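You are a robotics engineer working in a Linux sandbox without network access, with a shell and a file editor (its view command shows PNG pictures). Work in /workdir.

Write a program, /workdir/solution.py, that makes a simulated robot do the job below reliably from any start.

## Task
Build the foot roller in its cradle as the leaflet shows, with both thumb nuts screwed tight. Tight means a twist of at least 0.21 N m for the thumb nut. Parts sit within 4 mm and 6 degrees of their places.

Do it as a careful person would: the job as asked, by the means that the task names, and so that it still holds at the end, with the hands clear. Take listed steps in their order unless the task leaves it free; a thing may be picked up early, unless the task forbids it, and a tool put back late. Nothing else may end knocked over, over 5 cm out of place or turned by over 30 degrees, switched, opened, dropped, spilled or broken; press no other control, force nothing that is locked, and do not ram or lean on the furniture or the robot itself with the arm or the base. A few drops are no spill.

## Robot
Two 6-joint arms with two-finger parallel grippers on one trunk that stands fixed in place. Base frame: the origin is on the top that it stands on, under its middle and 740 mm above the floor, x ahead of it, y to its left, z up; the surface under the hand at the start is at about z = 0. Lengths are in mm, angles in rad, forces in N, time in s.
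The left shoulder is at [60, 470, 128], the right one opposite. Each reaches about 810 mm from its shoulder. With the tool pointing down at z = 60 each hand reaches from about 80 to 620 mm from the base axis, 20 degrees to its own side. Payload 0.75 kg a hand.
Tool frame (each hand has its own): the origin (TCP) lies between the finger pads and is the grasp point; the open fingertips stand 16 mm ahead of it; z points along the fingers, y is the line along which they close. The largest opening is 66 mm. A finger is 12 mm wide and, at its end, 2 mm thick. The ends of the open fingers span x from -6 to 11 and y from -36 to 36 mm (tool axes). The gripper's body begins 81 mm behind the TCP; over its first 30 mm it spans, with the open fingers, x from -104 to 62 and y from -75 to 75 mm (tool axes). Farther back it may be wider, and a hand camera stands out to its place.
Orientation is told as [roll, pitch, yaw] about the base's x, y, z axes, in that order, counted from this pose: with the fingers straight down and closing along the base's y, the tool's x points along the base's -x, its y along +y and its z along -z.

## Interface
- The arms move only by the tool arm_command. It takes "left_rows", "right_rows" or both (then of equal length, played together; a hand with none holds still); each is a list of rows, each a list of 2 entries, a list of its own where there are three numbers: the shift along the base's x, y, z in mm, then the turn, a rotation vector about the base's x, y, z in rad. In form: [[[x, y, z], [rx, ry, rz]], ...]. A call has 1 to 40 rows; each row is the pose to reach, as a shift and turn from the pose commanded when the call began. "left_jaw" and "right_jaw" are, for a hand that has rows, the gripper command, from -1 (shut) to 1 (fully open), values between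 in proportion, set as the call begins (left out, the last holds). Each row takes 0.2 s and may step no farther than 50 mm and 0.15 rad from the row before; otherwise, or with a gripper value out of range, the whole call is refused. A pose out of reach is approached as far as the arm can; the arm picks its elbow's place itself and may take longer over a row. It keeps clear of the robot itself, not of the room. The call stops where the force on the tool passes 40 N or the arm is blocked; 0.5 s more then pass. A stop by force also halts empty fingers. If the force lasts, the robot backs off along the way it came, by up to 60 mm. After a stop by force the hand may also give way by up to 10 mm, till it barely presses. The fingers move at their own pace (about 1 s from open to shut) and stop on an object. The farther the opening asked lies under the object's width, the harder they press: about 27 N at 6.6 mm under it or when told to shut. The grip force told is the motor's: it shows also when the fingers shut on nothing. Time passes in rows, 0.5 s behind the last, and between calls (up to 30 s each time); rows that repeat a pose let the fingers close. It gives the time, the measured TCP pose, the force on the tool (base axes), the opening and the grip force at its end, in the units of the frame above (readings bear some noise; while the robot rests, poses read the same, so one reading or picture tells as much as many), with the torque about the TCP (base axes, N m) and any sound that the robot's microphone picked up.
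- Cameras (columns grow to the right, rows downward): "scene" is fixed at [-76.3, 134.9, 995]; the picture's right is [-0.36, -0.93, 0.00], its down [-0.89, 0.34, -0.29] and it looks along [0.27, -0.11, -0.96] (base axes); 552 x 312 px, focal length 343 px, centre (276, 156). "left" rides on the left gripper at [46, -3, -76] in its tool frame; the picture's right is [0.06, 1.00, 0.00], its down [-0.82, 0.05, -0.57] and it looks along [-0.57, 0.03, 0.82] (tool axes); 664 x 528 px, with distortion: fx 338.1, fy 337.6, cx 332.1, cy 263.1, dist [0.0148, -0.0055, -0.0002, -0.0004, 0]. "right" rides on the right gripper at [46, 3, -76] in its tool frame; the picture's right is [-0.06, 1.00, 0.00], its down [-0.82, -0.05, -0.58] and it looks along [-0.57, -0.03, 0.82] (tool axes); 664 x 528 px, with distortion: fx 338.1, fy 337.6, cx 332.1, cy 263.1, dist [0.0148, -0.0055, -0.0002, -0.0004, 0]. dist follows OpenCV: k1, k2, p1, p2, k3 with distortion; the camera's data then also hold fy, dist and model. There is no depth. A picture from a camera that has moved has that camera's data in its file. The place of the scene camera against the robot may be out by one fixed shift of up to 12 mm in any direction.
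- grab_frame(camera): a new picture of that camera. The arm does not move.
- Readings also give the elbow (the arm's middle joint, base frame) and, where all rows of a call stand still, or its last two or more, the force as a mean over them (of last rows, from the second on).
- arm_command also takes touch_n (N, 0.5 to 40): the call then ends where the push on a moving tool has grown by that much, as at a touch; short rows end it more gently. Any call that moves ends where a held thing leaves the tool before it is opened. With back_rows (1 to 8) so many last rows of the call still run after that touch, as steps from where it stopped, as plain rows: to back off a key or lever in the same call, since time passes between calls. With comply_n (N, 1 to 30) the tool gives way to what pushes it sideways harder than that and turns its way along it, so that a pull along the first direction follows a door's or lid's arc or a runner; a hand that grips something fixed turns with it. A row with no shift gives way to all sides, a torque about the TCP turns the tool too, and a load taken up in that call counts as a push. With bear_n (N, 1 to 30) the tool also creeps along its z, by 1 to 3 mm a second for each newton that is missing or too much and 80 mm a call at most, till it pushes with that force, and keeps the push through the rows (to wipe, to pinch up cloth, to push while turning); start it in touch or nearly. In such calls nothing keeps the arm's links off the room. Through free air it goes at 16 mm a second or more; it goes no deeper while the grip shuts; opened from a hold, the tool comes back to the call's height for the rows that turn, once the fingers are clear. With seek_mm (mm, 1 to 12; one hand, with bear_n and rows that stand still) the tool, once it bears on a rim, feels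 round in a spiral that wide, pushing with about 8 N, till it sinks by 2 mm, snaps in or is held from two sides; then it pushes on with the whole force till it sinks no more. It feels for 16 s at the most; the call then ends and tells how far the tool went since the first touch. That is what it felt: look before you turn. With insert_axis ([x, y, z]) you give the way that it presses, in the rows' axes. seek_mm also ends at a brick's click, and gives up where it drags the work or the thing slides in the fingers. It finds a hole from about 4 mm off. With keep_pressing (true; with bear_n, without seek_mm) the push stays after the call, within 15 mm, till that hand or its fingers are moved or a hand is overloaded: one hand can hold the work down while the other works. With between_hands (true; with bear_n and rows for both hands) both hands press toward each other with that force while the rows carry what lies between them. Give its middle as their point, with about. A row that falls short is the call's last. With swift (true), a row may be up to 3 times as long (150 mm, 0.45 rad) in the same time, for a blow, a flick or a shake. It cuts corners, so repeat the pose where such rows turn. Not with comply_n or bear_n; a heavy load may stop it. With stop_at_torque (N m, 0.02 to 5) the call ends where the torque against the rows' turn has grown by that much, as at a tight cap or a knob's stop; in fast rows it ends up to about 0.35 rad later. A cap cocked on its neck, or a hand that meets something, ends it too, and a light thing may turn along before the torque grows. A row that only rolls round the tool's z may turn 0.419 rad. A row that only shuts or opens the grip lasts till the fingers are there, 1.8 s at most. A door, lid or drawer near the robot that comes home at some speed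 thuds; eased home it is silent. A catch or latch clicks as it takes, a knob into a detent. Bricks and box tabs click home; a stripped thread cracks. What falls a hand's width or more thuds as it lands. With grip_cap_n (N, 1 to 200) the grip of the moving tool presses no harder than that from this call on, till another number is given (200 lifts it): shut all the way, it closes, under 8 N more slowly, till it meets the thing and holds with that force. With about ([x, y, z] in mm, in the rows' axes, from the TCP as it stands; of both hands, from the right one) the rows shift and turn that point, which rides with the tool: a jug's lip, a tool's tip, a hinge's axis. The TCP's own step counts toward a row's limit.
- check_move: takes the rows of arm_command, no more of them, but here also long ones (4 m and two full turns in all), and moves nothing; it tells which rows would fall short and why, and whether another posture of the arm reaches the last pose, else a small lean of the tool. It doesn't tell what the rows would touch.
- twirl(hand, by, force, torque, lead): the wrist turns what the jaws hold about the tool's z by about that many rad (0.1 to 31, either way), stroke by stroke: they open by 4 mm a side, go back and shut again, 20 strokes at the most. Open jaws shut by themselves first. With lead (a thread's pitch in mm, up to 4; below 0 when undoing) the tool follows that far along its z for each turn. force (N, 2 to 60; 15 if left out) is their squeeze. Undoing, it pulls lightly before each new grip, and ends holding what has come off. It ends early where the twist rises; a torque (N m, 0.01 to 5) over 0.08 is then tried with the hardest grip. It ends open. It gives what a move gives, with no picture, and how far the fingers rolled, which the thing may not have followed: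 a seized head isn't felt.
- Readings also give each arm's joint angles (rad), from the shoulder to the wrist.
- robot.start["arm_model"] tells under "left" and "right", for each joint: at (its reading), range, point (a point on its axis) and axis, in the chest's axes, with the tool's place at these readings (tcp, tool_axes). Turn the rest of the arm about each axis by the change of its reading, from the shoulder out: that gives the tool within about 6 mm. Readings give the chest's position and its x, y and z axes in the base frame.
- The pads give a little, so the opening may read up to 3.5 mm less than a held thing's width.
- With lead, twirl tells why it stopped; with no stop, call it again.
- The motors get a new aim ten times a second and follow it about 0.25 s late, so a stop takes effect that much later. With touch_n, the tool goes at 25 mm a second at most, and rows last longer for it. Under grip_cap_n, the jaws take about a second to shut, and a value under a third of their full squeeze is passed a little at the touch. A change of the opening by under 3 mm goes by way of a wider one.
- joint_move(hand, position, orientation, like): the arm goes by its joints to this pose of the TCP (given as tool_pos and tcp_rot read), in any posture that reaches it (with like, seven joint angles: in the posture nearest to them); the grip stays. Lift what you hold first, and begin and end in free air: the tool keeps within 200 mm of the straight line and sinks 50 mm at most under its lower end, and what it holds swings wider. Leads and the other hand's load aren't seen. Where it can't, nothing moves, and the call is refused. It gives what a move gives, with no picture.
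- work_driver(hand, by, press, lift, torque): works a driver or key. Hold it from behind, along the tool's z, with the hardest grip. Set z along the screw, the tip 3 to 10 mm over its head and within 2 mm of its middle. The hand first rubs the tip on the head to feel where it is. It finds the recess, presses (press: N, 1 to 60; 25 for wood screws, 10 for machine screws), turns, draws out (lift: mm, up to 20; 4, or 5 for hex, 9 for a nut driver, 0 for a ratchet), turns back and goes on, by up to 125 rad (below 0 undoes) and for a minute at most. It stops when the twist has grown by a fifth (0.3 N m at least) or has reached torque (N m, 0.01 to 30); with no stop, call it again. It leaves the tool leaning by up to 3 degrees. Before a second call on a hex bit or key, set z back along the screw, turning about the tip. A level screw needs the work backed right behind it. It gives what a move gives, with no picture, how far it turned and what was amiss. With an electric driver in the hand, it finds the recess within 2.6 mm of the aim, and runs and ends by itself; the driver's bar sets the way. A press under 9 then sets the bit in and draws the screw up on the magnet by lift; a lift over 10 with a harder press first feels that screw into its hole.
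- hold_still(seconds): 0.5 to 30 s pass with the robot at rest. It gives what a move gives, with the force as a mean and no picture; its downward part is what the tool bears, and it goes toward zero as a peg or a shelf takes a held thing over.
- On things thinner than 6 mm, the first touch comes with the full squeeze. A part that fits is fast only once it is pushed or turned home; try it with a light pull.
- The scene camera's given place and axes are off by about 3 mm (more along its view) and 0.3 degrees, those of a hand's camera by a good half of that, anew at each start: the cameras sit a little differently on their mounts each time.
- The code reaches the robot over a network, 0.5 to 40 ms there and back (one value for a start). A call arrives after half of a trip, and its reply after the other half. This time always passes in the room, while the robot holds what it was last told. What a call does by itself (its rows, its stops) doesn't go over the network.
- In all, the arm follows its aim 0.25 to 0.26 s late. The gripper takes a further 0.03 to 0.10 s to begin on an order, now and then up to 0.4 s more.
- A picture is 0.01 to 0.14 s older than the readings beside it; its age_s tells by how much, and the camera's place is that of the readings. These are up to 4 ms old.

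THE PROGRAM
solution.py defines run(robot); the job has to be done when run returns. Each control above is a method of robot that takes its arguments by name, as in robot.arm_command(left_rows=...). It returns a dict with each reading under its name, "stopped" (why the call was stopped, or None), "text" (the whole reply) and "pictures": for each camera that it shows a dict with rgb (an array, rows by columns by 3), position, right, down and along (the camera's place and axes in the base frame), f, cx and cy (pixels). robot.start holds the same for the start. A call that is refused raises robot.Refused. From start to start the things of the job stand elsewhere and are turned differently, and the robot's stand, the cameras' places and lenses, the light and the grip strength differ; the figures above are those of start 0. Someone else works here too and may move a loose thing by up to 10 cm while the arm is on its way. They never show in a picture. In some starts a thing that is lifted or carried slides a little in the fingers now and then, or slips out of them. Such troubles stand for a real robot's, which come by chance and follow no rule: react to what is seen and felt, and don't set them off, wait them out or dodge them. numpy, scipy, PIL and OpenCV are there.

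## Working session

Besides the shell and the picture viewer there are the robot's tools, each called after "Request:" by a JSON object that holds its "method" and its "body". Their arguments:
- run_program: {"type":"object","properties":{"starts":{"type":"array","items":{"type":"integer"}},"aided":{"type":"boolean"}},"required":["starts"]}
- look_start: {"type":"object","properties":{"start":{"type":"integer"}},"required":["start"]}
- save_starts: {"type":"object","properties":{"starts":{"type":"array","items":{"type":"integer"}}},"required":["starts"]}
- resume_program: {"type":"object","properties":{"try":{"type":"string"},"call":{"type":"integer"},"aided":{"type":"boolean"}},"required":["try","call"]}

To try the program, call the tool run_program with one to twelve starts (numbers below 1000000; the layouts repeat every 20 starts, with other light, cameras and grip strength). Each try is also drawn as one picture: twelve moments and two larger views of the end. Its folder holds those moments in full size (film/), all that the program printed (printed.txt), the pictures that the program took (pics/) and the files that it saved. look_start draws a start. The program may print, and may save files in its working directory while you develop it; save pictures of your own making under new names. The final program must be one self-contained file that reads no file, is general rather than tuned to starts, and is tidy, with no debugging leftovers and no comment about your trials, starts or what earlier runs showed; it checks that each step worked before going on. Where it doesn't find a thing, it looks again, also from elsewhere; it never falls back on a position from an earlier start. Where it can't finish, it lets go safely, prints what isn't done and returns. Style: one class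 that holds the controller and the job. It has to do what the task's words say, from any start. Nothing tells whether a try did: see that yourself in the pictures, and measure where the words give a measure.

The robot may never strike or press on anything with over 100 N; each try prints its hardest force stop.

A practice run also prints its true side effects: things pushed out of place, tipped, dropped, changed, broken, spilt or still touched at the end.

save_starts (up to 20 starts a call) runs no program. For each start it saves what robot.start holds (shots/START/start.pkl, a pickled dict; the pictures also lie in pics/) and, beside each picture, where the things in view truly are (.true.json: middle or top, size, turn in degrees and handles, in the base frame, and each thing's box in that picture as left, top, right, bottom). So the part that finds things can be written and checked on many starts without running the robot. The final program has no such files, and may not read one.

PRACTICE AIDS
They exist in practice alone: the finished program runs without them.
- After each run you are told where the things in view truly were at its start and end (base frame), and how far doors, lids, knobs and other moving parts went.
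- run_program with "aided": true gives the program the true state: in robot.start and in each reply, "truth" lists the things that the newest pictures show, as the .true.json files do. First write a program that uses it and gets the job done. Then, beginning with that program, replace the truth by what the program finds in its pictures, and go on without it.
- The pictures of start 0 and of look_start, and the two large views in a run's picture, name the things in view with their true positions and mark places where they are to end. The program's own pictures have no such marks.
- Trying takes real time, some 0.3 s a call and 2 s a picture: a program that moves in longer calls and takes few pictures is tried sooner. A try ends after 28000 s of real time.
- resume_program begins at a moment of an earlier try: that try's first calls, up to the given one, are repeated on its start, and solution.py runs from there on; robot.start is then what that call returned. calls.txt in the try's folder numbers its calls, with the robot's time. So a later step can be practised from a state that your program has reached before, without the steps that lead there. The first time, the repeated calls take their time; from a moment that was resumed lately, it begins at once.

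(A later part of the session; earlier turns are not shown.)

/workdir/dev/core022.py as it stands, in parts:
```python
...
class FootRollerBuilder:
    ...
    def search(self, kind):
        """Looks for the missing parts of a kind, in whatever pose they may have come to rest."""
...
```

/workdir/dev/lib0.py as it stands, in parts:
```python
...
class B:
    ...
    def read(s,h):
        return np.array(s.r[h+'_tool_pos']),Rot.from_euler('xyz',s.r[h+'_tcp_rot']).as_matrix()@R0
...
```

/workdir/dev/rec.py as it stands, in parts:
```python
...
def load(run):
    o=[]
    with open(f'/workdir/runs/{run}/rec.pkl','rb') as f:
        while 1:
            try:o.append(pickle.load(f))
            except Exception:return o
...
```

```bash
cd /workdir && awk -F'[][ ]' '$2>=455 && $2<=560' runs/022_start100/log.txt | cut -c1-260
```

```text
[460 665] tighten 0.09 [0.11 0.12 0.13 0.18 0.21 0.24 0.2  0.24 0.23 0.3  0.3  0.27 0.35 0.35] 33.10 ([279.0, -53.0, 151.0], 58.0, 0, [140.0, 161.0])
[463 668] regain [-0.94 -1.24  1.35 -0.    0.    0.01] None
[465 671] check frame 107 0.69
[465 671] seated? nut [-83.4   0.  139.5] 49 0.94 [-0.37 -0.08 -1.14]
[465 671] CHECKPOINT nut
[465 671] PLAN nut right tilt 0.00 lean 0.00 0.00 False [ 238.98 -320.01] (array([140.,   0.]), 0.0)
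[467 675] close nut 52 1.00 [-2.12 -0.19 -0.31] [ 236.86 -320.21   -0.72] ([231.0, -322.0, 11.0], 63.0, 0, [0.0, 21.0])
[469 677] close nut 52 1.00 [-0.36  0.39 -0.01] [ 236.49 -319.82   -0.73] ([231.0, -322.0, 11.0], 63.0, 0, [0.0, 21.0])
[471 678] steer 2 [ 0.1  -0.23] turn 0.0 z 3.30
[473 680] grip [-2.08 -0.45 -1.55] 28.20 32.50
[476 686] held [100, 100, 100, 96, 48, 25, 15] 1.00 [ 0.3   0.85  0.27 -0.04 -0.04 -0.09] [139.62   1.05  45.41] ([135.0, -1.0, 56.0], 95.0, 0, [45.0, 67.0])
[479 689] steer 2 [-0.62 -0.69] turn 0.0 z 4.80
[482 692] PLAN nut left tilt 0.00 lean 0.00 0.00 False [140.   0.] False
[485 701] close nut 52 1.00 [ 1.89 -0.02 -0.45] [141.89  -0.02  -0.45] ([138.0, -1.0, 11.0], 95.0, 0, [0.0, 21.0])
[487 702] close nut 0 0.00 [0. 0. 0.] [141.89  -0.02  -0.45] ([124.0, -59.0, 11.0], 93.0, 0, [0.0, 21.0])
[487 702] SETBACK RuntimeError('the nut is not where it was')
[495 717] on cheek 0.23 [283. -50.]
[495 717] stray nut 56 0.98 tilt 0 [285.23 -49.29 149.93] ([280.0, -53.0, 150.0], 58.0, 0, [140.0, 161.0])
[495 717] PLAN nut right tilt 0.00 lean 0.00 -0.00 False [285.23 -49.29] (array([170.,   0.]), 0.0)
[498 726] close nut 52 1.00 [-0.16 -0.94 -0.26] [285.06 -50.23 139.17] ([280.0, -53.0, 150.0], 58.0, 0, [140.0, 161.0])
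[500 728] close nut 49 0.94 [-0.48  0.07  0.02] [284.59 -50.16 139.18] ([280.0, -53.0, 150.0], 58.0, 0, [140.0, 161.0])
[500 728] steer 0 [ 0.21 -0.13] turn -0.0 z 7.10
[502 730] grip [ 0.77  0.01 -2.15] 28.60 32.80
[505 736] held [16, 46, 41, 36, 26, 25, 22] 0.47 [ 2.58 -0.51  3.08  0.13  0.13  0.  ] [118.85   9.    52.95] ([114.0, 5.0, 64.0], 98.0, 82, [45.0, 84.0])
[516 745] steer 10 [0.25 0.78] turn -0.0 z 15.30
[519 748] PLAN nut left tilt 0.00 lean 0.00 0.00 False [170.   0.] False
[522 758] close nut 0 0.00 [0. 0. 0.] [170.   0.   0.] ([220.0, -25.0, 37.0], 92.0, 90, [19.0, 55.0])
[522 758] SETBACK RuntimeError('the nut is not where it was')
[530 774] on cheek 0.23 [277.   1.]
[530 774] stray nut 69 0.26 tilt 90 [277.18  -0.65 154.55] ([220.0, -25.0, 37.0], 92.0, 90, [19.0, 55.0])
[536 787] stock []
[536 787] strays nut [(0.73, array([130., -59.])), (0.57, array([229., -26.])), (0.18, array([235.,  82.]))]
[543 804] strays nut [(0.73, array([130., -56.])), (0.65, array([298., 190.])), (0.31, array([244., 190.]))]
[543 804] stray nut 153 0.98 tilt 0 [128.98 -56.89  10.02] ([124.0, -59.0, 11.0], 93.0, 0, [0.0, 21.0])
[543 804] PLAN nut left tilt 0.00 lean 0.00 0.00 False [128.98 -56.89] False
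[546 815] close nut 52 1.00 [ 0.1  -1.06 -0.24] [129.08 -57.95  -0.72] ([124.0, -59.0, 11.0], 93.0, 0, [0.0, 21.0])
[548 816] close nut 52 1.00 [-0.16 -0.04  0.05] [128.92 -57.99  -0.67] ([124.0, -59.0, 11.0], 93.0, 0, [0.0, 21.0])
[549 817] steer 1 [ 0.71 -0.49] turn 0.0 z 4.50
[551 819] grip [-0.82  0.46  1.03] 28.90 33.00
[554 825] held [81, 89, 89, 51, 22, 30, 29] 0.89 [ 0.52  0.1  -0.38 -0.   -0.   -0.  ] [283.22  85.4  155.4 ] ([280.0, 82.0, 167.0], 88.0, 1, [157.0, 178.0])
[554 825] sight 20 0.11 [ 0.04 -0.08  0.14] [-0.13 -0.18 -0.29]
[559 831] DROPPED near [0.79 2.81 7.  ]
[559 831] SETBACK RuntimeError('the held thing left the tool')
```

```bash
cd /workdir/dev && cat > w1.py <<'E'
import sys,numpy as np
from rec import load
np.set_printoptions(suppress=True,precision=1,linewidth=220,legacy='1.25')
log=load(sys.argv[1]);a,b=int(sys.argv[2]),int(sys.argv[3])
for i in range(a,min(b,len(log))):
    n,k,r=log[i]
    T=[t for t in r.get('truth') or [] if t['name']=='roller frame']
    h='left' if 'left_rows' in k else 'right' if 'right_rows' in k else k.get('hand') or k.get('camera')
    print(i,n[:5],h,len(k.get(h+'_rows',[])),np.array(r['left_tool_pos']),np.array(r['right_tool_pos']),np.array(r['left_ft_force']),np.array(r['right_ft_force']),[(t['centre'],t['tilt']) for t in T],r['stopped'] or '')
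E
python w1.py 022_start100 460 556
```

```text
460 arm_c right 1 [309.8 405.  250.1] [285.7 -56.2 164.8] [0.5 0.  0.3] [-0.6 -1.2  0.3] [([280.0, 30.0, 81.0], 0)] 
461 arm_c right 3 [309.8 405.  250.1] [285.3 -56.1 165.6] [-0.3  0.5  0.3] [ 0.1  0.2 -1.8] [([280.0, 30.0, 81.0], 0)] 
462 arm_c right 3 [309.8 405.  250.1] [285.1 -57.  188.5] [ 0.6 -0.6  0.4] [-1.3 -2.4 -2.8] [([280.0, 30.0, 81.0], 0)] 
463 joint right 0 [309.8 405.  250.1] [284.7 -56.6 193.9] [-0.3 -0.7 -0.2] [-3.3 -5.7 -2.9] [([280.0, 30.0, 81.0], 0)] 
464 arm_c right 12 [309.8 405.  250.1] [287.4 -62.8 210.1] [ 0.3 -0.6 -0.6] [1.5 4.  1.2] [([280.0, 30.0, 81.0], 0)] Traceback (most recent call last):
  File "/workdir/dev/w1.py", line 9, in <module>
    print(i,n[:5],h,len(k.get(h+'_rows',[])),np.array(r['left_tool_pos']),np.array(r['right_tool_pos']),np.array(r['left_ft_force']),np.array(r['right_ft_force']),[(t['centre'],t['tilt']) for t in T],r['stopped'] or '')
                                                      ~^^^^^^^^^^^^^^^^^
KeyError: 'left_tool_pos'
```

```bash
cd /workdir/dev && ls ../runs | awk -F_ '{print $1}' | uniq -c | tr '\n' ' '; cat > w2.py <<'E'
import sys,re,glob,os,numpy as np
from rec import load
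from multiprocessing import Pool
def one(run):
    L=open(f'/workdir/runs/{run}/log.txt').read().split('\n')
    i=[k for k,l in enumerate(L) if 'PLAN cheek' in l]
    if not i:return None
    j=[k for k,l in enumerate(L) if 'CHECKPOINT cheek' in l]
    seg=L[i[-1]:j[0] if j else None]
    n=int(re.match(r'\[(\d+)',L[i[-1]]).group(1))
    log=load(run)
    best=None
    for k in range(n,n-8,-1):
        T=[t for t in log[k][2].get('truth') or [] if t['name']=='axle']
        if len(T)==3:best=T;break
    return run,[t['tilt'] for t in best] if best else None,sum('sunk' in l for l in seg)
runs=sorted(os.path.basename(os.path.dirname(p)) for p in glob.glob('/workdir/runs/0[12]*/log.txt') if os.path.exists(p.replace('log.txt','rec.pkl')))
runs=[r for r in runs if r>='016']
with Pool(4) as p:
    for r in p.map(one,runs):
        if r:print(r)
E
python w2.py | paste - - 
```

```text
      1 002       1 003       4 004       4 005       8 006       4 007      12 008       4 009      12 010       8 011       1 012      12 013       8 014      12 015       6 016      12 017      12 018       1 019      12 020      12 021      12 022 ('017_start40', [0, 1, 1], 2)	('017_start41', [2, 1, 0], 3)
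('017_start42', [0, 0, 0], 2)	('017_start43', [0, 0, 1], 2)
('017_start44', [0, 1, 0], 4)	('017_start46', [2, 1, 1], 3)
('017_start47', [1, 0, 0], 2)	('017_start48', [1, 0, 0], 2)
('017_start49', [0, 1, 1], 3)	('017_start50', [1, 1, 0], 2)
('017_start51', [0, 1, 0], 2)	('019_start56', [1, 1, 1], 2)
('020_start56', [0, 2, 0], 2)	('020_start63', [0, 1, 0], 2)
('020_start64', [1, 1, 1], 3)	('020_start66', [1, 1, 1], 2)
('020_start67', [0, 0, 2], 2)	('020_start68', [0, 1, 2], 2)
('020_start69', [1, 1, 0], 2)	('020_start70', [1, 1, 1], 2)
('020_start71', [0, 1, 1], 2)	('020_start72', [0, 1, 0], 2)
('020_start75', [1, 0, 1], 6)	('020_start76', [0, 1, 1], 3)
('022_start100', [0, 1, 1], 2)	('022_start103', [1, 1, 0], 2)
('022_start73', [0, 0, 0], 2)	('022_start85', [1, 2, 1], 3)
('022_start87', [0, 1, 1], 3)	('022_start88', [1, 1, 1], 2)
('022_start89', [1, 1, 1], 2)	('022_start91', [1, 1, 1], 2)
('022_start92', [0, 0, 1], 2)	('022_start94', [1, 0, 0], 3)
('022_start95', [0, 0, 1], 2)	
```

```bash
cd /workdir && grep -n 'sunk' runs/022_start90/log.txt | tail -82 | head -22 | cut -c1-170; nproc
```

```text
133:[258 375] sunk [0. 0.] [ -1.37   1.33 -10.95] 0.04 4.47 ([329.0, -21.0, 143.0], 150.0, 2, [126.0, 161.0])
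135:[266 382] sunk [0. 0.] [-0.31  0.19 -7.53] 0.03 4.38 ([330.0, -20.0, 134.0], 150.0, 2, [117.0, 151.0])
148:[286 410] sunk [0. 0.] [2.76 0.06 0.84] 0.01 19.77 ([331.0, -18.0, 154.0], -134.0, 1, [138.0, 171.0])
151:[290 413] sunk [-0.25  0.  ] [2.93 1.59 0.45] 0.01 18.40 ([329.0, -20.0, 155.0], -134.0, 1, [138.0, 171.0])
154:[295 417] sunk [-0.25  0.  ] [ 2.91 -1.21  0.52] 0.01 18.80 ([332.0, -20.0, 155.0], -134.0, 2, [138.0, 172.0])
157:[299 420] sunk [-0.5  0. ] [0.44 0.03 0.53] 0.01 18.81 ([331.0, -22.0, 155.0], -134.0, 2, [138.0, 172.0])
160:[303 424] sunk [-0.5  0. ] [ 3.11 -1.54  0.52] 0.01 18.66 ([332.0, -20.0, 155.0], -135.0, 2, [138.0, 172.0])
163:[307 427] sunk [-0.75  0.  ] [1.2  0.52 0.34] 0.01 18.15 ([330.0, -22.0, 155.0], -134.0, 2, [138.0, 172.0])
166:[312 431] sunk [-1.25 -0.25] [ 2.42 -2.49  0.65] 0.02 19.10 ([333.0, -20.0, 155.0], -134.0, 3, [137.0, 172.0])
169:[316 434] sunk [-1.5  0. ] [1.82 1.11 0.62] 0.01 18.77 ([330.0, -21.0, 155.0], -134.0, 2, [138.0, 172.0])
172:[320 438] sunk [-2.   -0.25] [ 3.15 -1.59  0.41] 0.01 18.68 ([332.0, -19.0, 155.0], -134.0, 2, [138.0, 172.0])
175:[324 441] sunk [-2.   -0.25] [1.65 0.16 0.43] 0.01 18.79 ([330.0, -21.0, 155.0], -134.0, 2, [138.0, 172.0])
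187:[348 468] sunk [0. 0.] [ 0.87 -0.24  0.73] 0.01 19.15 ([331.0, -20.0, 155.0], -135.0, 1, [138.0, 171.0])
190:[352 471] sunk [0. 0.] [ 2.82 -1.58  0.67] 0.01 19.19 ([333.0, -18.0, 155.0], -135.0, 1, [138.0, 171.0])
193:[356 475] sunk [-0.25  0.  ] [ 4.44 -1.98 -0.  ] 0.01 18.09 ([333.0, -17.0, 155.0], -135.0, 1, [138.0, 171.0])
196:[362 479] sunk [-0.25  0.  ] [2.9  0.44 0.5 ] 0.02 18.73 ([331.0, -18.0, 155.0], -135.0, 2, [138.0, 172.0])
199:[366 483] sunk [-0.5  0. ] [ 1.45 -0.74  0.68] 0.01 19.00 ([332.0, -19.0, 155.0], -135.0, 2, [138.0, 172.0])
202:[370 486] sunk [-1.    0.25] [ 2.29 -1.39  0.39] 0.01 18.57 ([332.0, -19.0, 155.0], -135.0, 2, [138.0, 172.0])
205:[374 489] sunk [-1.25  0.5 ] [ 1.18 -0.28  0.44] 0.01 18.73 ([331.0, -20.0, 155.0], -135.0, 2, [138.0, 172.0])
208:[378 493] sunk [-2.    0.75] [ 3.26 -2.52  0.55] 0.01 18.96 ([333.0, -18.0, 155.0], -135.0, 2, [138.0, 172.0])
211:[383 497] sunk [-2.    0.75] [ 0.43 -0.26  0.35] 0.01 18.69 ([331.0, -20.0, 155.0], -135.0, 2, [138.0, 172.0])
214:[388 501] sunk [-2.5  1. ] [0.5  0.98 0.56] 0.02 19.02 ([330.0, -20.0, 155.0], -135.0, 2, [138.0, 172.0])
2
```

```bash
cd /workdir/dev && cat > w3.py <<'E'
import sys,numpy as np
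from rec import load
log=load(sys.argv[1])
for i in range(int(sys.argv[2]),int(sys.argv[3])):
    n,k,r=log[i]
    T=r.get('truth') or []
    f=[t for t in T if t['name']=='roller frame']
    if not f:continue
    f=f[0]
    near=lambda t:np.hypot(t['centre'][0]-f['centre'][0],t['centre'][1]-f['centre'][1])<25
    print(i,n[:5],f['centre'][:2],f['yaw'],[(t['name'][-4:],t['centre'],t['tilt']) for t in T if t['name'] in('axle','fluted bead') and near(t)])
E
python w3.py 022_start90 222 300 | cut -c1-230; sed -n 125,150p ../runs/022_start90/log.txt | cut -c1-220
```

```text
222 arm_c [330.0, -19.0] -90.0 [('axle', [330.0, -19.0, 76.0], 0), ('bead', [329.0, 1.0, 176.0], 3)]
223 grab_ [330.0, -19.0] -90.0 [('axle', [330.0, -19.0, 76.0], 0), ('bead', [329.0, 2.0, 176.0], 3)]
224 arm_c [330.0, -19.0] -90.0 [('axle', [330.0, -19.0, 76.0], 0), ('bead', [329.0, -19.0, 166.0], 0)]
225 arm_c [330.0, -19.0] -90.0 [('axle', [330.0, -19.0, 76.0], 0), ('bead', [330.0, -19.0, 158.0], 1)]
226 arm_c [330.0, -19.0] -90.0 [('axle', [330.0, -19.0, 76.0], 0), ('bead', [329.0, -20.0, 158.0], 1)]
227 arm_c [330.0, -19.0] -90.0 [('axle', [330.0, -19.0, 76.0], 0), ('bead', [330.0, -20.0, 151.0], 2)]
228 arm_c [330.0, -19.0] -90.0 [('axle', [330.0, -19.0, 76.0], 0), ('bead', [330.0, -21.0, 146.0], 2)]
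229 arm_c [330.0, -19.0] -90.0 [('axle', [330.0, -19.0, 76.0], 0), ('bead', [330.0, -21.0, 146.0], 1)]
230 arm_c [330.0, -19.0] -90.0 [('axle', [330.0, -19.0, 76.0], 0), ('bead', [330.0, -21.0, 146.0], 1)]
231 arm_c [330.0, -19.0] -90.0 [('axle', [330.0, -19.0, 76.0], 0), ('bead', [330.0, -20.0, 146.0], 1)]
232 arm_c [330.0, -19.0] -90.0 [('axle', [330.0, -19.0, 76.0], 0), ('bead', [330.0, -20.0, 146.0], 1)]
233 arm_c [330.0, -19.0] -90.0 [('axle', [330.0, -19.0, 76.0], 0), ('bead', [331.0, -20.0, 146.0], 0)]
234 arm_c [330.0, -19.0] -90.0 [('axle', [330.0, -19.0, 76.0], 0), ('bead', [331.0, -20.0, 146.0], 0)]
235 arm_c [330.0, -19.0] -90.0 [('axle', [330.0, -19.0, 76.0], 0), ('bead', [331.0, -20.0, 146.0], 0)]
236 arm_c [330.0, -19.0] -90.0 [('axle', [330.0, -19.0, 76.0], 0), ('bead', [330.0, -21.0, 146.0], 1)]
237 arm_c [330.0, -19.0] -90.0 [('axle', [330.0, -19.0, 76.0], 0), ('bead', [330.0, -20.0, 146.0], 0)]
238 arm_c [330.0, -19.0] -90.0 [('axle', [330.0, -20.0, 76.0], 1), ('bead', [331.0, -20.0, 135.0], 1)]
239 arm_c [330.0, -19.0] -90.0 [('axle', [330.0, -21.0, 76.0], 1), ('bead', [330.0, -21.0, 69.0], 1)]
240 arm_c [330.0, -19.0] -90.0 [('axle', [330.0, -20.0, 76.0], 0), ('bead', [330.0, -20.0, 42.0], 0)]
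241 arm_c [330.0, -19.0] -90.0 [('axle', [330.0, -20.0, 76.0], 0), ('bead', [330.0, -20.0, 42.0], 0)]
242 arm_c [330.0, -19.0] -90.0 [('axle', [330.0, -20.0, 76.0], 0), ('bead', [330.0, -20.0, 42.0], 0)]
243 grab_ [330.0, -19.0] -90.0 [('axle', [330.0, -20.0, 76.0], 0), ('bead', [330.0, -20.0, 42.0], 0)]
244 arm_c [330.0, -19.0] -90.0 [('axle', [330.0, -20.0, 76.0], 0), ('bead', [330.0, -20.0, 42.0], 0)]
245 grab_ [330.0, -19.0] -90.0 [('axle', [330.0, -20.0, 76.0], 0), ('bead', [330.0, -20.0, 42.0], 0)]
246 arm_c [330.0, -19.0] -90.0 [('axle', [330.0, -20.0, 76.0], 0), ('bead', [330.0, -20.0, 42.0], 0)]
247 grab_ [330.0, -19.0] -90.0 [('axle', [330.0, -20.0, 76.0], 0), ('bead', [330.0, -20.0, 42.0], 0)]
248 arm_c [330.0, -19.0] -90.0 [('axle', [330.0, -20.0, 76.0], 0), ('bead', [330.0, -20.0, 42.0], 0)]
249 arm_c [330.0, -19.0] -90.0 [('axle', [330.0, -20.0, 76.0], 0), ('bead', [330.0, -20.0, 42.0], 0)]
250 arm_c [330.0, -19.0] -90.0 [('axle', [330.0, -20.0, 76.0], 0), ('bead', [330.0, -20.0, 42.0], 0)]
251 arm_c [330.0, -19.0] -90.0 [('axle', [330.0, -20.0, 76.0], 0), ('bead', [330.0, -20.0, 42.0], 0)]
252 arm_c [330.0, -19.0] -90.0 [('axle', [330.0, -20.0, 76.0], 0), ('bead', [330.0, -20.0, 42.0], 0)]
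253 arm_c [330.0, -19.0] -90.0 [('axle', [330.0, -20.0, 76.0], 0), ('bead', [331.0, 2.0, 174.0], 2), ('bead', [330.0, -20.0, 42.0], 0)]
254 grab_ [330.0, -19.0] -90.0 [('axle', [330.0, -20.0, 76.0], 0), ('bead', [331.0, 2.0, 174.0], 2), ('bead', [330.0, -20.0, 42.0], 0)]
255 arm_c [330.0, -19.0] -90.0 [('axle', [330.0, -20.0, 76.0], 0), ('bead', [331.0, -20.0, 165.0], 0), ('bead', [330.0, -20.0, 42.0], 0)]
256 arm_c [330.0, -19.0] -90.0 [('axle', [330.0, -20.0, 76.0], 0), ('bead', [330.0, -21.0, 158.0], 1), ('bead', [330.0, -20.0, 42.0], 0)]
257 arm_c [330.0, -19.0] -90.0 [('axle', [330.0, -20.0, 76.0], 0), ('bead', [329.0, -20.0, 152.0], 1), ('bead', [330.0, -20.0, 42.0], 0)]
258 arm_c [330.0, -19.0] -90.0 [('axle', [330.0, -20.0, 76.0], 0), ('bead', [329.0, -21.0, 143.0], 2), ('bead', [330.0, -20.0, 42.0], 0)]
259 arm_c [330.0, -19.0] -90.0 [('axle', [330.0, -20.0, 76.0], 0), ('bead', [330.0, -20.0, 146.0], 1), ('bead', [330.0, -20.0, 42.0], 0)]
260 arm_c [330.0, -19.0] -90.0 [('axle', [330.0, -20.0, 76.0], 0), ('bead', [330.0, -20.0, 146.0], 1), ('bead', [330.0, -20.0, 42.0], 0)]
261 arm_c [330.0, -19.0] -90.0 [('axle', [330.0, -20.0, 76.0], 0), ('bead', [331.0, -20.0, 146.0], 0), ('bead', [330.0, -20.0, 42.0], 0)]
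262 arm_c [330.0, -19.0] -90.0 [('axle', [330.0, -20.0, 76.0], 0), ('bead', [331.0, -20.0, 146.0], 0), ('bead', [330.0, -20.0, 42.0], 0)]
263 arm_c [330.0, -19.0] -90.0 [('axle', [330.0, -20.0, 76.0], 0), ('bead', [329.0, -22.0, 146.0], 1), ('bead', [330.0, -20.0, 42.0], 0)]
264 arm_c [330.0, -19.0] -90.0 [('axle', [330.0, -20.0, 76.0], 0), ('bead', [331.0, -21.0, 146.0], 0), ('bead', [330.0, -20.0, 42.0], 0)]
265 arm_c [330.0, -19.0] -90.0 [('axle', [330.0, -20.0, 76.0], 0), ('bead', [330.0, -20.0, 146.0], 0), ('bead', [330.0, -20.0, 42.0], 0)]
266 arm_c [330.0, -19.0] -90.0 [('axle', [330.0, -20.0, 76.0], 0), ('bead', [330.0, -20.0, 134.0], 2), ('bead', [330.0, -20.0, 42.0], 0)]
267 arm_c [330.0, -19.0] -90.0 [('axle', [330.0, -20.0, 76.0], 0), ('bead', [330.0, -20.0, 75.0], 0), ('bead', [330.0, -20.0, 42.0], 0)]
268 arm_c [330.0, -19.0] -90.0 [('axle', [331.0, -18.0, 76.0], 2), ('bead', [331.0, -18.0, 75.0], 0), ('bead', [330.0, -20.0, 42.0], 0)]
269 arm_c [330.0, -19.0] -90.0 [('axle', [331.0, -18.0, 76.0], 2), ('bead', [331.0, -18.0, 75.0], 0), ('bead', [330.0, -20.0, 42.0], 0)]
270 arm_c [330.0, -19.0] -90.0 [('axle', [331.0, -18.0, 76.0], 2), ('bead', [331.0, -18.0, 75.0], 0), ('bead', [330.0, -20.0, 42.0], 0)]
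271 grab_ [330.0, -19.0] -90.0 [('axle', [331.0, -18.0, 76.0], 2), ('bead', [331.0, -18.0, 75.0], 0), ('bead', [330.0, -20.0, 42.0], 0)]
272 arm_c [330.0, -19.0] -90.0 [('axle', [331.0, -18.0, 76.0], 2), ('bead', [331.0, -18.0, 75.0], 0), ('bead', [330.0, -20.0, 42.0], 0)]
273 grab_ [330.0, -19.0] -90.0 [('axle', [331.0, -18.0, 76.0], 2), ('bead', [331.0, -18.0, 75.0], 0), ('bead', [330.0, -20.0, 42.0], 0)]
274 arm_c [330.0, -19.0] -90.0 [('axle', [331.0, -18.0, 76.0], 2), ('bead', [331.0, -18.0, 75.0], 0), ('bead', [330.0, -20.0, 42.0], 0)]
275 grab_ [330.0, -19.0] -90.0 [('axle', [331.0, -18.0, 76.0], 2), ('bead', [331.0, -18.0, 75.0], 0), ('bead', [330.0, -20.0, 42.0], 0)]
276 arm_c [330.0, -19.0] -90.0 [('axle', [331.0, -18.0, 76.0], 2), ('bead', [331.0, -18.0, 75.0], 0), ('bead', [330.0, -20.0, 42.0], 0)]
277 arm_c [330.0, -19.0] -90.0 [('axle', [331.0, -18.0, 76.0], 2), ('bead', [331.0, -18.0, 75.0], 0), ('bead', [330.0, -20.0, 42.0], 0)]
278 arm_c [330.0, -19.0] -90.0 [('axle', [331.0, -18.0, 76.0], 2), ('bead', [331.0, -18.0, 75.0], 0), ('bead', [330.0, -20.0, 42.0], 0)]
279 arm_c [330.0, -19.0] -90.0 [('axle', [331.0, -18.0, 76.0], 2), ('bead', [331.0, -18.0, 75.0], 0), ('bead', [330.0, -20.0, 42.0], 0)]
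280 arm_c [330.0, -19.0] -90.0 [('axle', [331.0, -18.0, 76.0], 2), ('bead', [331.0, -18.0, 75.0], 0), ('bead', [330.0, -20.0, 42.0], 0)]
281 arm_c [330.0, -19.0] -90.0 [('axle', [331.0, -18.0, 76.0], 2), ('bead', [331.0, -18.0, 75.0], 0), ('bead', [330.0, -20.0, 42.0], 0)]
282 grab_ [330.0, -19.0] -90.0 [('axle', [331.0, -18.0, 76.0], 2), ('bead', [331.0, -18.0, 75.0], 0), ('bead', [330.0, -20.0, 42.0], 0)]
283 arm_c [330.0, -19.0] -90.0 [('axle', [331.0, -18.0, 76.0], 2), ('bead', [331.0, -18.0, 75.0], 0), ('bead', [330.0, -20.0, 42.0], 0), ('bead', [328.0, -21.0, 165.0], 1)]
284 arm_c [330.0, -19.0] -90.0 [('axle', [331.0, -18.0, 76.0], 2), ('bead', [331.0, -18.0, 75.0], 0), ('bead', [330.0, -20.0, 42.0], 0), ('bead', [329.0, -21.0, 160.0], 1)]
285 arm_c [330.0, -19.0] -90.0 [('axle', [331.0, -18.0, 76.0], 2), ('bead', [331.0, -18.0, 75.0], 0), ('bead', [330.0, -19.0, 42.0], 0), ('bead', [329.0, -20.0, 155.0], 1)]
286 arm_c [330.0, -19.0] -90.0 [('axle', [331.0, -17.0, 76.0], 3), ('bead', [331.0, -17.0, 75.0], 1), ('bead', [330.0, -19.0, 43.0], 1), ('bead', [331.0, -18.0, 154.0], 1)]
287 arm_c [330.0, -19.0] -90.0 [('axle', [331.0, -18.0, 76.0], 2), ('bead', [331.0, -18.0, 75.0], 0), ('bead', [330.0, -19.0, 42.0], 0), ('bead', [329.0, -22.0, 158.0], 1)]
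288 grab_ [330.0, -19.0] -90.0 [('axle', [331.0, -18.0, 76.0], 2), ('bead', [331.0, -18.0, 75.0], 0), ('bead', [330.0, -19.0, 42.0], 0), ('bead', [329.0, -22.0, 158.0], 1)]
289 arm_c [330.0, -19.0] -90.0 [('axle', [331.0, -18.0, 76.0], 3), ('bead', [331.0, -18.0, 75.0], 0), ('bead', [330.0, -19.0, 42.0], 0), ('bead', [329.0, -22.0, 155.0], 2)]
290 arm_c [330.0, -19.0] -90.0 [('axle', [331.0, -17.0, 76.0], 4), ('bead', [331.0, -17.0, 75.0], 1), ('bead', [330.0, -19.0, 43.0], 1), ('bead', [329.0, -20.0, 155.0], 1)]
291 arm_c [330.0, -19.0] -90.0 [('axle', [331.0, -18.0, 76.0], 2), ('bead', [331.0, -18.0, 75.0], 0), ('bead', [330.0, -19.0, 42.0], 0), ('bead', [330.0, -24.0, 156.0], 2)]
292 arm_c [330.0, -19.0] -90.0 [('axle', [331.0, -18.0, 76.0], 2), ('bead', [331.0, -18.0, 75.0], 0), ('bead', [330.0, -19.0, 42.0], 0), ('bead', [330.0, -24.0, 159.0], 2)]
293 grab_ [330.0, -19.0] -90.0 [('axle', [331.0, -18.0, 76.0], 2), ('bead', [331.0, -18.0, 75.0], 0), ('bead', [330.0, -19.0, 42.0], 0), ('bead', [330.0, -24.0, 159.0], 2)]
294 arm_c [330.0, -19.0] -90.0 [('axle', [331.0, -17.0, 76.0], 3), ('bead', [332.0, -18.0, 75.0], 0), ('bead', [330.0, -19.0, 42.0], 0), ('bead', [331.0, -23.0, 155.0], 3)]
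295 arm_c [330.0, -19.0] -90.0 [('axle', [332.0, -16.0, 76.0], 4), ('bead', [332.0, -16.0, 75.0], 2), ('bead', [331.0, -18.0, 43.0], 2), ('bead', [332.0, -20.0, 155.0], 2)]
296 arm_c [330.0, -19.0] -90.0 [('axle', [331.0, -18.0, 76.0], 2), ('bead', [331.0, -18.0, 75.0], 0), ('bead', [330.0, -19.0, 42.0], 0), ('bead', [331.0, -24.0, 159.0], 2)]
297 grab_ [330.0, -19.0] -90.0 [('axle', [331.0, -18.0, 76.0], 2), ('bead', [331.0, -18.0, 75.0], 0), ('bead', [330.0, -19.0, 42.0], 0), ('bead', [331.0, -24.0, 159.0], 2)]
298 arm_c [330.0, -19.0] -90.0 [('axle', [332.0, -17.0, 76.0], 3), ('bead', [332.0, -17.0, 75.0], 0), ('bead', [331.0, -19.0, 42.0], 0), ('bead', [331.0, -23.0, 155.0], 2)]
299 arm_c [330.0, -19.0] -90.0 [('axle', [332.0, -17.0, 76.0], 3), ('bead', [332.0, -17.0, 75.0], 1), ('bead', [331.0, -18.0, 43.0], 1), ('bead', [331.0, -22.0, 155.0], 2)]
[243 356] PLAN bead right tilt 0.00 lean 0.08 -0.08 False [ 347.28 -219.91] False
[245 360] close bead 92 0.91 [-0.19  0.17  0.25] [ 347.08 -219.75    0.39] ([344.0, -219.0, 16.0], 105.0, 0, [0.0, 33.0])
[247 362] close bead 89 0.88 [-0.1 -0.4  1. ] [ 346.98 -220.14    1.4 ] ([344.0, -219.0, 16.0], 105.0, 0, [0.0, 33.0])
[249 363] steer 2 [-0.13  0.82] turn -0.0 z 3.40
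[251 366] grip [-0.11 -0.68 -1.72] 36.00 32.70
[254 371] held [86, 85, 82, 61, 69, 67, 55, 85, 81, 84, 76] 0.85 [ 0.15 -0.21  0.69  3.98  0.18 -0.28] [335.82   4.19 157.93] ([331.0, 2.0, 174.0], 150.0, 2, [157.0, 191.0])
[254 371] sight 125 0.56 [-0.16  0.8   0.17] [-0.42 -1.39 -0.42]
[256 374] steer 0 [0.72 1.01] turn 0.0 z 3.50
[258 375] sunk [0. 0.] [ -1.37   1.33 -10.95] 0.04 4.47 ([329.0, -21.0, 143.0], 150.0, 2, [126.0, 161.0])
[265 381] steer 6 [0.42 0.26] turn 0.0 z 4.70
[266 382] sunk [0. 0.] [-0.31  0.19 -7.53] 0.03 4.38 ([330.0, -20.0, 134.0], 150.0, 2, [117.0, 151.0])
[267 384] down 0 [-0.43  0.74 -0.25] -0.75 ([330.0, -20.0, 75.0], 150.0, 0, [59.0, 92.0])
[271 392] check frame 315 0.52
[271 392] seated? bead [ 0.   0.  58.8] -0.20 0.16
[271 392] CHECKPOINT bead
[271 392] PLAN bead right tilt 0.00 lean 0.32 -0.31 False [474.58  -0.84] False
[273 395] close bead 98 0.97 [-0.02 -1.05  0.59] [474.56  -1.9    0.84] ([470.0, -2.0, 16.0], -179.0, 0, [0.0, 33.0])
[275 397] close bead 89 0.88 [-0.34 -0.24  0.88] [474.22  -2.14   1.72] ([470.0, -2.0, 16.0], -179.0, 0, [0.0, 33.0])
[276 398] steer 1 [-0.18 -0.34] turn -0.0 z 6.90
[279 400] grip [ 0.48  2.06 -4.53] 34.90 33.10
[282 406] held [91, 91, 78, 69, 58, 44, 61, 68, 74, 92, 94] 0.91 [ -1.77  -0.09   0.17  -0.88 -19.39   0.25] [336.93   9.28 153.61] ([333.0, 9.0, 169.0], -135.0, 1, [152.0, 186.0])
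[282 406] sight 89 0.54 [-0.33 -1.45  0.04] [-0.45  0.5   0.81]
[284 408] steer 0 [ 1.46 -0.21] turn 0.0 z 6.50
[286 410] sunk [0. 0.] [2.76 0.06 0.84] 0.01 19.77 ([331.0, -18.0, 154.0], -134.0, 1, [138.0, 171.0])
[288 411] held [53, 92, 93, 68, 60, 65, 56, 71, 90, 92, 73] 0.93 [ -1.15  -0.06   1.16  -0.02 -13.56   0.  ] [333.18 -20.88 141.88] ([329.0, -22.0, 158.0], -134.0, 1, [141.0, 175.0])
[288 411] steer 0 [ 1.04 -0.92] turn 0.0 z 4.00
```

```bash
cd /workdir/dev && cat ed.py build.sh res.py && cat > w4.py <<'E'
import numpy as np,cv2
def next_try(misses, catch):
    span = np.arange(-6, 6.01, 0.25)
    x, y = np.meshgrid(span, span)
    chance = (1 + (x * x + y * y)/max(1,0.9*catch-0.4)**2) ** -2.5
    for miss in misses:
        chance *= 1 - 0.85 * np.exp(-(np.hypot(x - miss[0], y - miss[1]) / catch) ** 4)
    chance = cv2.GaussianBlur(chance, (0, 0), 2.5)
    at = np.unravel_index(chance.argmax(), chance.shape)
    return np.array([x[at], y[at], 0])
def nt2(misses, catch,doubt):
    span = np.arange(-6, 6.01, 0.25)
    x, y = np.meshgrid(span, span)
    chance = (1 + (x * x + y * y)/doubt**2) ** -2.5
    for miss in misses:
        chance *= 1 - 0.85 * np.exp(-(np.hypot(x - miss[0], y - miss[1]) / catch) ** 4)
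    chance = cv2.GaussianBlur(chance, (0, 0), 2.5)
    at = np.unravel_index(chance.argmax(), chance.shape)
    return np.array([x[at], y[at], 0])
for c,d in((1.1,1),(1.6,1),(3.5,2.75),(3.5,4),(3.5,5),(3.5,6)):
    m=[]
    for i in range(10):m.append(nt2(m,c,d))
    print(c,d,[tuple(float(v) for v in p[:2]) for p in m])
E
python w4.py
```

```text
"""dev: edit helpers"""
import glob
def _find(a):
    hits=[p for p in sorted(glob.glob('/workdir/dev/src/*.py')) if a in open(p).read()]
    assert len(hits)==1 and open(hits[0]).read().count(a)==1,(a,hits)
    return hits[0],open(hits[0]).read()
def sub(a,b):
    p,s=_find(a);open(p,'w').write(s.replace(a,b))
def span(a,z,b):
    p,s=_find(a);i=s.index(a);j=s.index(z,i+1) if z else len(s);open(p,'w').write(s[:i]+b+s[j:])
#!/bin/bash
cd /workdir/dev && cat src/*.py > core.py
import glob,pickle
from core import *
from rec import *
import devlog
def resume(robot,run,call):
    log=load(run)
    class R: start=unpack(log[0][2])
    b=FootRollerBuilder(R)
    n0=max(n for n in (int(p.split('_')[-1][:-4]) for p in glob.glob(f'/workdir/runs/{run}/state_*.pkl')) if n<=call)
    b.__dict__.update(pickle.load(open(f'/workdir/runs/{run}/state_{n0}.pkl','rb')))
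    for name,k,r in log[n0+1:call+1]:
        for h in HANDS:
            if h+'_rows' in k:
                b.reading=r;b.aim[h]=b.unsagged(h) if r['stopped'] else nudged(b.aim[h],np.ravel(k[h+'_rows'][-1]))
    b.reading=[r for _,_,r in log[:call+1] if 'left_tool_pos' in r][-1]
    b.robot=Rec(robot);devlog.attach(b)
    return b
1.1 1 [(0.0, 0.0), (0.0, 0.0), (-0.75, -0.5), (0.75, 0.75), (0.75, -1.0), (-0.75, 1.0), (1.5, 0.0), (-0.5, -1.5), (-1.75, 0.0), (0.25, 1.75)]
1.6 1 [(0.0, 0.0), (0.0, 0.0), (-0.5, -1.0), (0.5, 1.25), (1.5, -0.75), (-1.5, 0.75), (2.0, 1.0), (0.25, -2.25), (-2.0, -1.0), (-0.75, 2.25)]
3.5 2.75 [(0.0, 0.0), (0.0, 0.0), (-1.0, -3.5), (1.0, 3.5), (3.75, -1.0), (-3.75, 1.0), (-2.5, 4.25), (2.5, -4.25), (-4.5, -2.5), (4.5, 2.5)]
3.5 4 [(0.0, 0.0), (0.75, -3.0), (-0.75, 3.0), (-3.5, -1.0), (3.5, 1.0), (4.5, -2.75), (-4.5, 2.75), (-2.5, -5.0), (2.5, 5.0), (0.0, 0.0)]
3.5 5 [(0.0, 0.0), (-2.25, -2.75), (2.25, 2.75), (-3.0, 2.25), (3.0, -2.25), (0.75, -6.0), (-0.75, 6.0), (-6.0, -0.75), (6.0, 0.75), (4.75, 6.0)]
3.5 6 [(0.0, 0.0), (-0.75, -3.75), (0.75, 3.75), (3.75, -0.75), (-3.75, 0.75), (3.25, -5.0), (-3.25, 5.0), (-5.0, -3.25), (5.0, 3.25), (0.0, 0.0)]
```

```bash
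cd /workdir/dev && cat sunk.py; for r in 017 020 022; do python sunk.py $r; done | cut -c1-200
```

```text
import re,glob,sys,collections
c=collections.defaultdict(list)
for f in sorted(glob.glob(f'/workdir/runs/{sys.argv[1]}_*/log.txt')):
    n=0
    for l in open(f):
        if ' sunk ' in l:n+=1
        m=re.search(r'CHECKPOINT (\w+)',l)
        if m and m[1] not in('stock','on'):c[m[1]].append(n);n=0
for k,v in c.items():print(k,sorted(collections.Counter(v).items()))
axle [(1, 35), (2, 1)]
roller [(2, 43), (3, 5)]
bead [(2, 22), (3, 8), (4, 2), (6, 1)]
cheek [(2, 7), (3, 3), (4, 1)]
nut [(1, 20), (2, 1), (6, 1)]
axle [(1, 36)]
roller [(2, 42), (3, 3), (4, 3)]
bead [(2, 32), (3, 3), (6, 1)]
cheek [(2, 9), (3, 2), (6, 1)]
nut [(2, 21), (3, 1), (4, 1), (10, 1)]
axle [(1, 36)]
roller [(2, 47), (3, 1)]
bead [(2, 23), (3, 9), (6, 2), (11, 1)]
cheek [(2, 8), (3, 3)]
nut [(0, 6), (1, 8)]
```

```bash
cd /workdir/dev && cat > w5.py <<'E'
import re,glob,sys
for f in sorted(glob.glob(f'/workdir/runs/0[12][027]_*/log.txt')):
    if f.split('/')[-2][:3] not in('017','020','022'):continue
    L=[]
    for l in open(f):
        if ' sunk ' in l:L.append(l)
        m=re.search(r'CHECKPOINT (\w+)',l)
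        if m:
            if m[1]==sys.argv[1] and len(L)>=int(sys.argv[2]):
                print(f.split('/')[-2])
                for x in L:print('   ',x.split('(')[0])
            L=[]
E
python w5.py bead 5; python w5.py bead 3 | grep -A3 '^022' | head -40
```

```text
017_start41
    [344 478] sunk [0. 0.] [-0.23  0.8  -4.98] 0.02 6.53 
    [348 481] sunk [0. 0.] [-0.81 -0.05  0.76] 0.02 19.08 
    [354 486] sunk [0.5 0. ] [ 0.11 -1.48  0.72] 0.03 19.53 
    [360 490] sunk [0.5  0.25] [-0.69  0.05  0.88] 0.02 19.69 
    [367 496] sunk [0.75 0.25] [ 0.69 -1.89  0.41] 0.02 19.23 
    [372 500] sunk [0.75 0.25] [ 1.89  0.64 -6.84] 0.02 4.69 
020_start64
    [242 362] sunk [0. 0.] [-0.23  0.85 -4.51] 0.02 7.34 
    [247 366] sunk [0. 0.] [ 0.82 -0.51 -0.88] 0.01 16.19 
    [260 375] sunk [-0.25  0.25] [ 0.46  0.07 -0.46] 0.02 17.37 
    [274 386] sunk [-0.75  0.  ] [ 1.15 -1.49 -0.99] 0.01 16.17 
    [280 391] sunk [-0.75  0.  ] [-0.63 -0.27 -0.89] 0.01 16.03 
    [285 395] sunk [-0.25  1.  ] [ 0.75  0.76 -4.35] 0.03 7.71 
022_start85
    [262 364] sunk [0. 0.] [-0.01 -1.31 -6.32] 0.02 8.19 
    [265 367] sunk [0. 0.] [ 0.07 -1.08 -0.61] 0.01 17.00 
    [272 372] sunk [0.   0.25] [ 0.24  0.64 -1.4 ] 0.01 15.05 
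    [276 376] sunk [-0.5  0. ] [ 1.08 -1.7  -1.56] 0.01 14.94 
    [289 386] sunk [-0.5  0. ] [ 0.57 -1.07 -1.41] 0.01 15.10 
    [294 390] sunk [-0.75  0.25] [ 0.98 -0.98 -1.38] 0.01 15.31 
    [300 395] sunk [-0.75  0.25] [-0.08  0.06 -1.36] 0.01 15.32 
    [306 400] sunk [-1.25  0.25] [ 1.89 -1.73 -1.64] 0.02 15.14 
    [312 404] sunk [-1.25  0.25] [-0.43 -0.49 -1.72] 0.02 14.63 
    [318 409] sunk [-1.25  0.75] [-1.09  0.27 -1.4 ] 0.02 15.19 
    [324 414] sunk [1.25 1.  ] [ 0.85  0.76 -4.78] 0.03 7.33 
022_start91
    [278 406] sunk [0. 0.] [-0.91 -1.06 -5.7 ] 0.03 6.43 
    [283 410] sunk [0. 0.] [ 0.19  0.56 -0.11] 0.01 18.45 
    [294 419] sunk [ 0.  -0.5] [ 1.72 -2.42 -1.02] 0.02 16.40 
    [305 427] sunk [-0.25 -0.5 ] [ 1.74 -0.79 -0.94] 0.01 16.56 
    [313 433] sunk [-0.25 -0.25] [ 1.83 -1.55 -1.58] 0.00 16.27 
    [327 444] sunk [-0.25 -0.25] [-0.57 -0.92 -7.81] 0.01 7.87 
022_start92
    [295 424] sunk [0. 0.] [ 0.16 -0.17 -4.5 ] 0.02 11.54 
    [297 426] sunk [0. 0.] [ 1.48 -0.6   4.63] 0.00 15.87 
    [301 429] sunk [-0.25  0.  ] [-1.17  0.39 -4.13] 0.13 9.58 
    [329 459] sunk [0. 0.] [-0.95 -0.78 -0.33] 0.01 16.61 
    [332 461] sunk [0. 0.] [-0.54 -0.29 -5.95] 0.04 5.60 
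    [335 464] sunk [0. 0.] [-0.75  0.72 -5.39] 0.02 5.93 
022_start103
    [234 345] sunk [0. 0.] [-0.56  0.09 -4.9 ] 0.02 5.75 
    [241 351] sunk [0. 0.] [ 2.11 -0.75 -0.69] 0.01 16.10 
    [249 357] sunk [0. 0.] [ 0.21  0.05 -5.64] 0.06 5.17 
022_start103
    [269 385] sunk [0. 0.] [-0.32  0.35 -6.36] 0.03 4.36 
    [274 389] sunk [0. 0.] [ 1.92 -1.75 -1.18] 0.01 15.54 
    [283 396] sunk [0. 0.] [ 0.48  0.05 -5.75] 0.06 5.16 
022_start73
    [278 390] sunk [0. 0.] [-1.1   0.62 -3.95] 0.02 7.90 
    [289 398] sunk [0. 0.] [0.12 0.23 1.36] 0.01 13.20 
    [295 403] sunk [-0.25 -0.25] [ 1.76 -1.5  -5.75] 0.02 6.47 
022_start85
    [219 314] sunk [0. 0.] [ 0.92  0.02 -9.95] 0.04 4.01 
    [229 322] sunk [0. 0.] [-0.7  -0.66 -0.85] 0.01 16.07 
    [240 331] sunk [0.25 0.25] [-0.9  -0.96 -5.04] 0.02 6.44 
022_start85
    [262 364] sunk [0. 0.] [-0.01 -1.31 -6.32] 0.02 8.19 
    [265 367] sunk [0. 0.] [ 0.07 -1.08 -0.61] 0.01 17.00 
    [272 372] sunk [0.   0.25] [ 0.24  0.64 -1.4 ] 0.01 15.05 
--
022_start87
    [229 329] sunk [0. 0.] [ -1.15   0.8  -10.6 ] 0.03 5.83 
    [235 334] sunk [0. 0.] [ 0.61 -1.31  0.42] 0.01 18.71 
    [246 342] sunk [0.   0.25] [-0.54  1.2  -7.93] 0.02 4.07 
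022_start88
    [213 316] sunk [0. 0.] [ 0.61 -0.31 -5.75] 0.03 5.69 
    [216 319] sunk [0. 0.] [-0.9  -0.65 -1.3 ] 0.01 14.94 
    [221 323] sunk [0.25 0.25] [ 0.09 -0.1  -5.57] 0.02 5.89 
022_start88
    [243 355] sunk [0. 0.] [ 0.74 -0.57 -1.09] 0.01 16.88 
    [247 358] sunk [0. 0.] [ 2.61 -0.73 -8.03] 0.08 7.22 
    [251 361] sunk [0. 0.] [ 1.24 -0.12 -5.89] 0.02 6.20 
022_start89
    [250 358] sunk [0. 0.] [-0.53 -0.95 -7.01] 0.02 7.95 
    [264 370] sunk [0. 0.] [ 2.6  -1.73 -1.17] 0.01 15.73 
    [271 375] sunk [0. 0.] [ 2.22 -0.97 -4.44] 0.01 7.66 
022_start91
    [278 406] sunk [0. 0.] [-0.91 -1.06 -5.7 ] 0.03 6.43 
    [283 410] sunk [0. 0.] [ 0.19  0.56 -0.11] 0.01 18.45 
```

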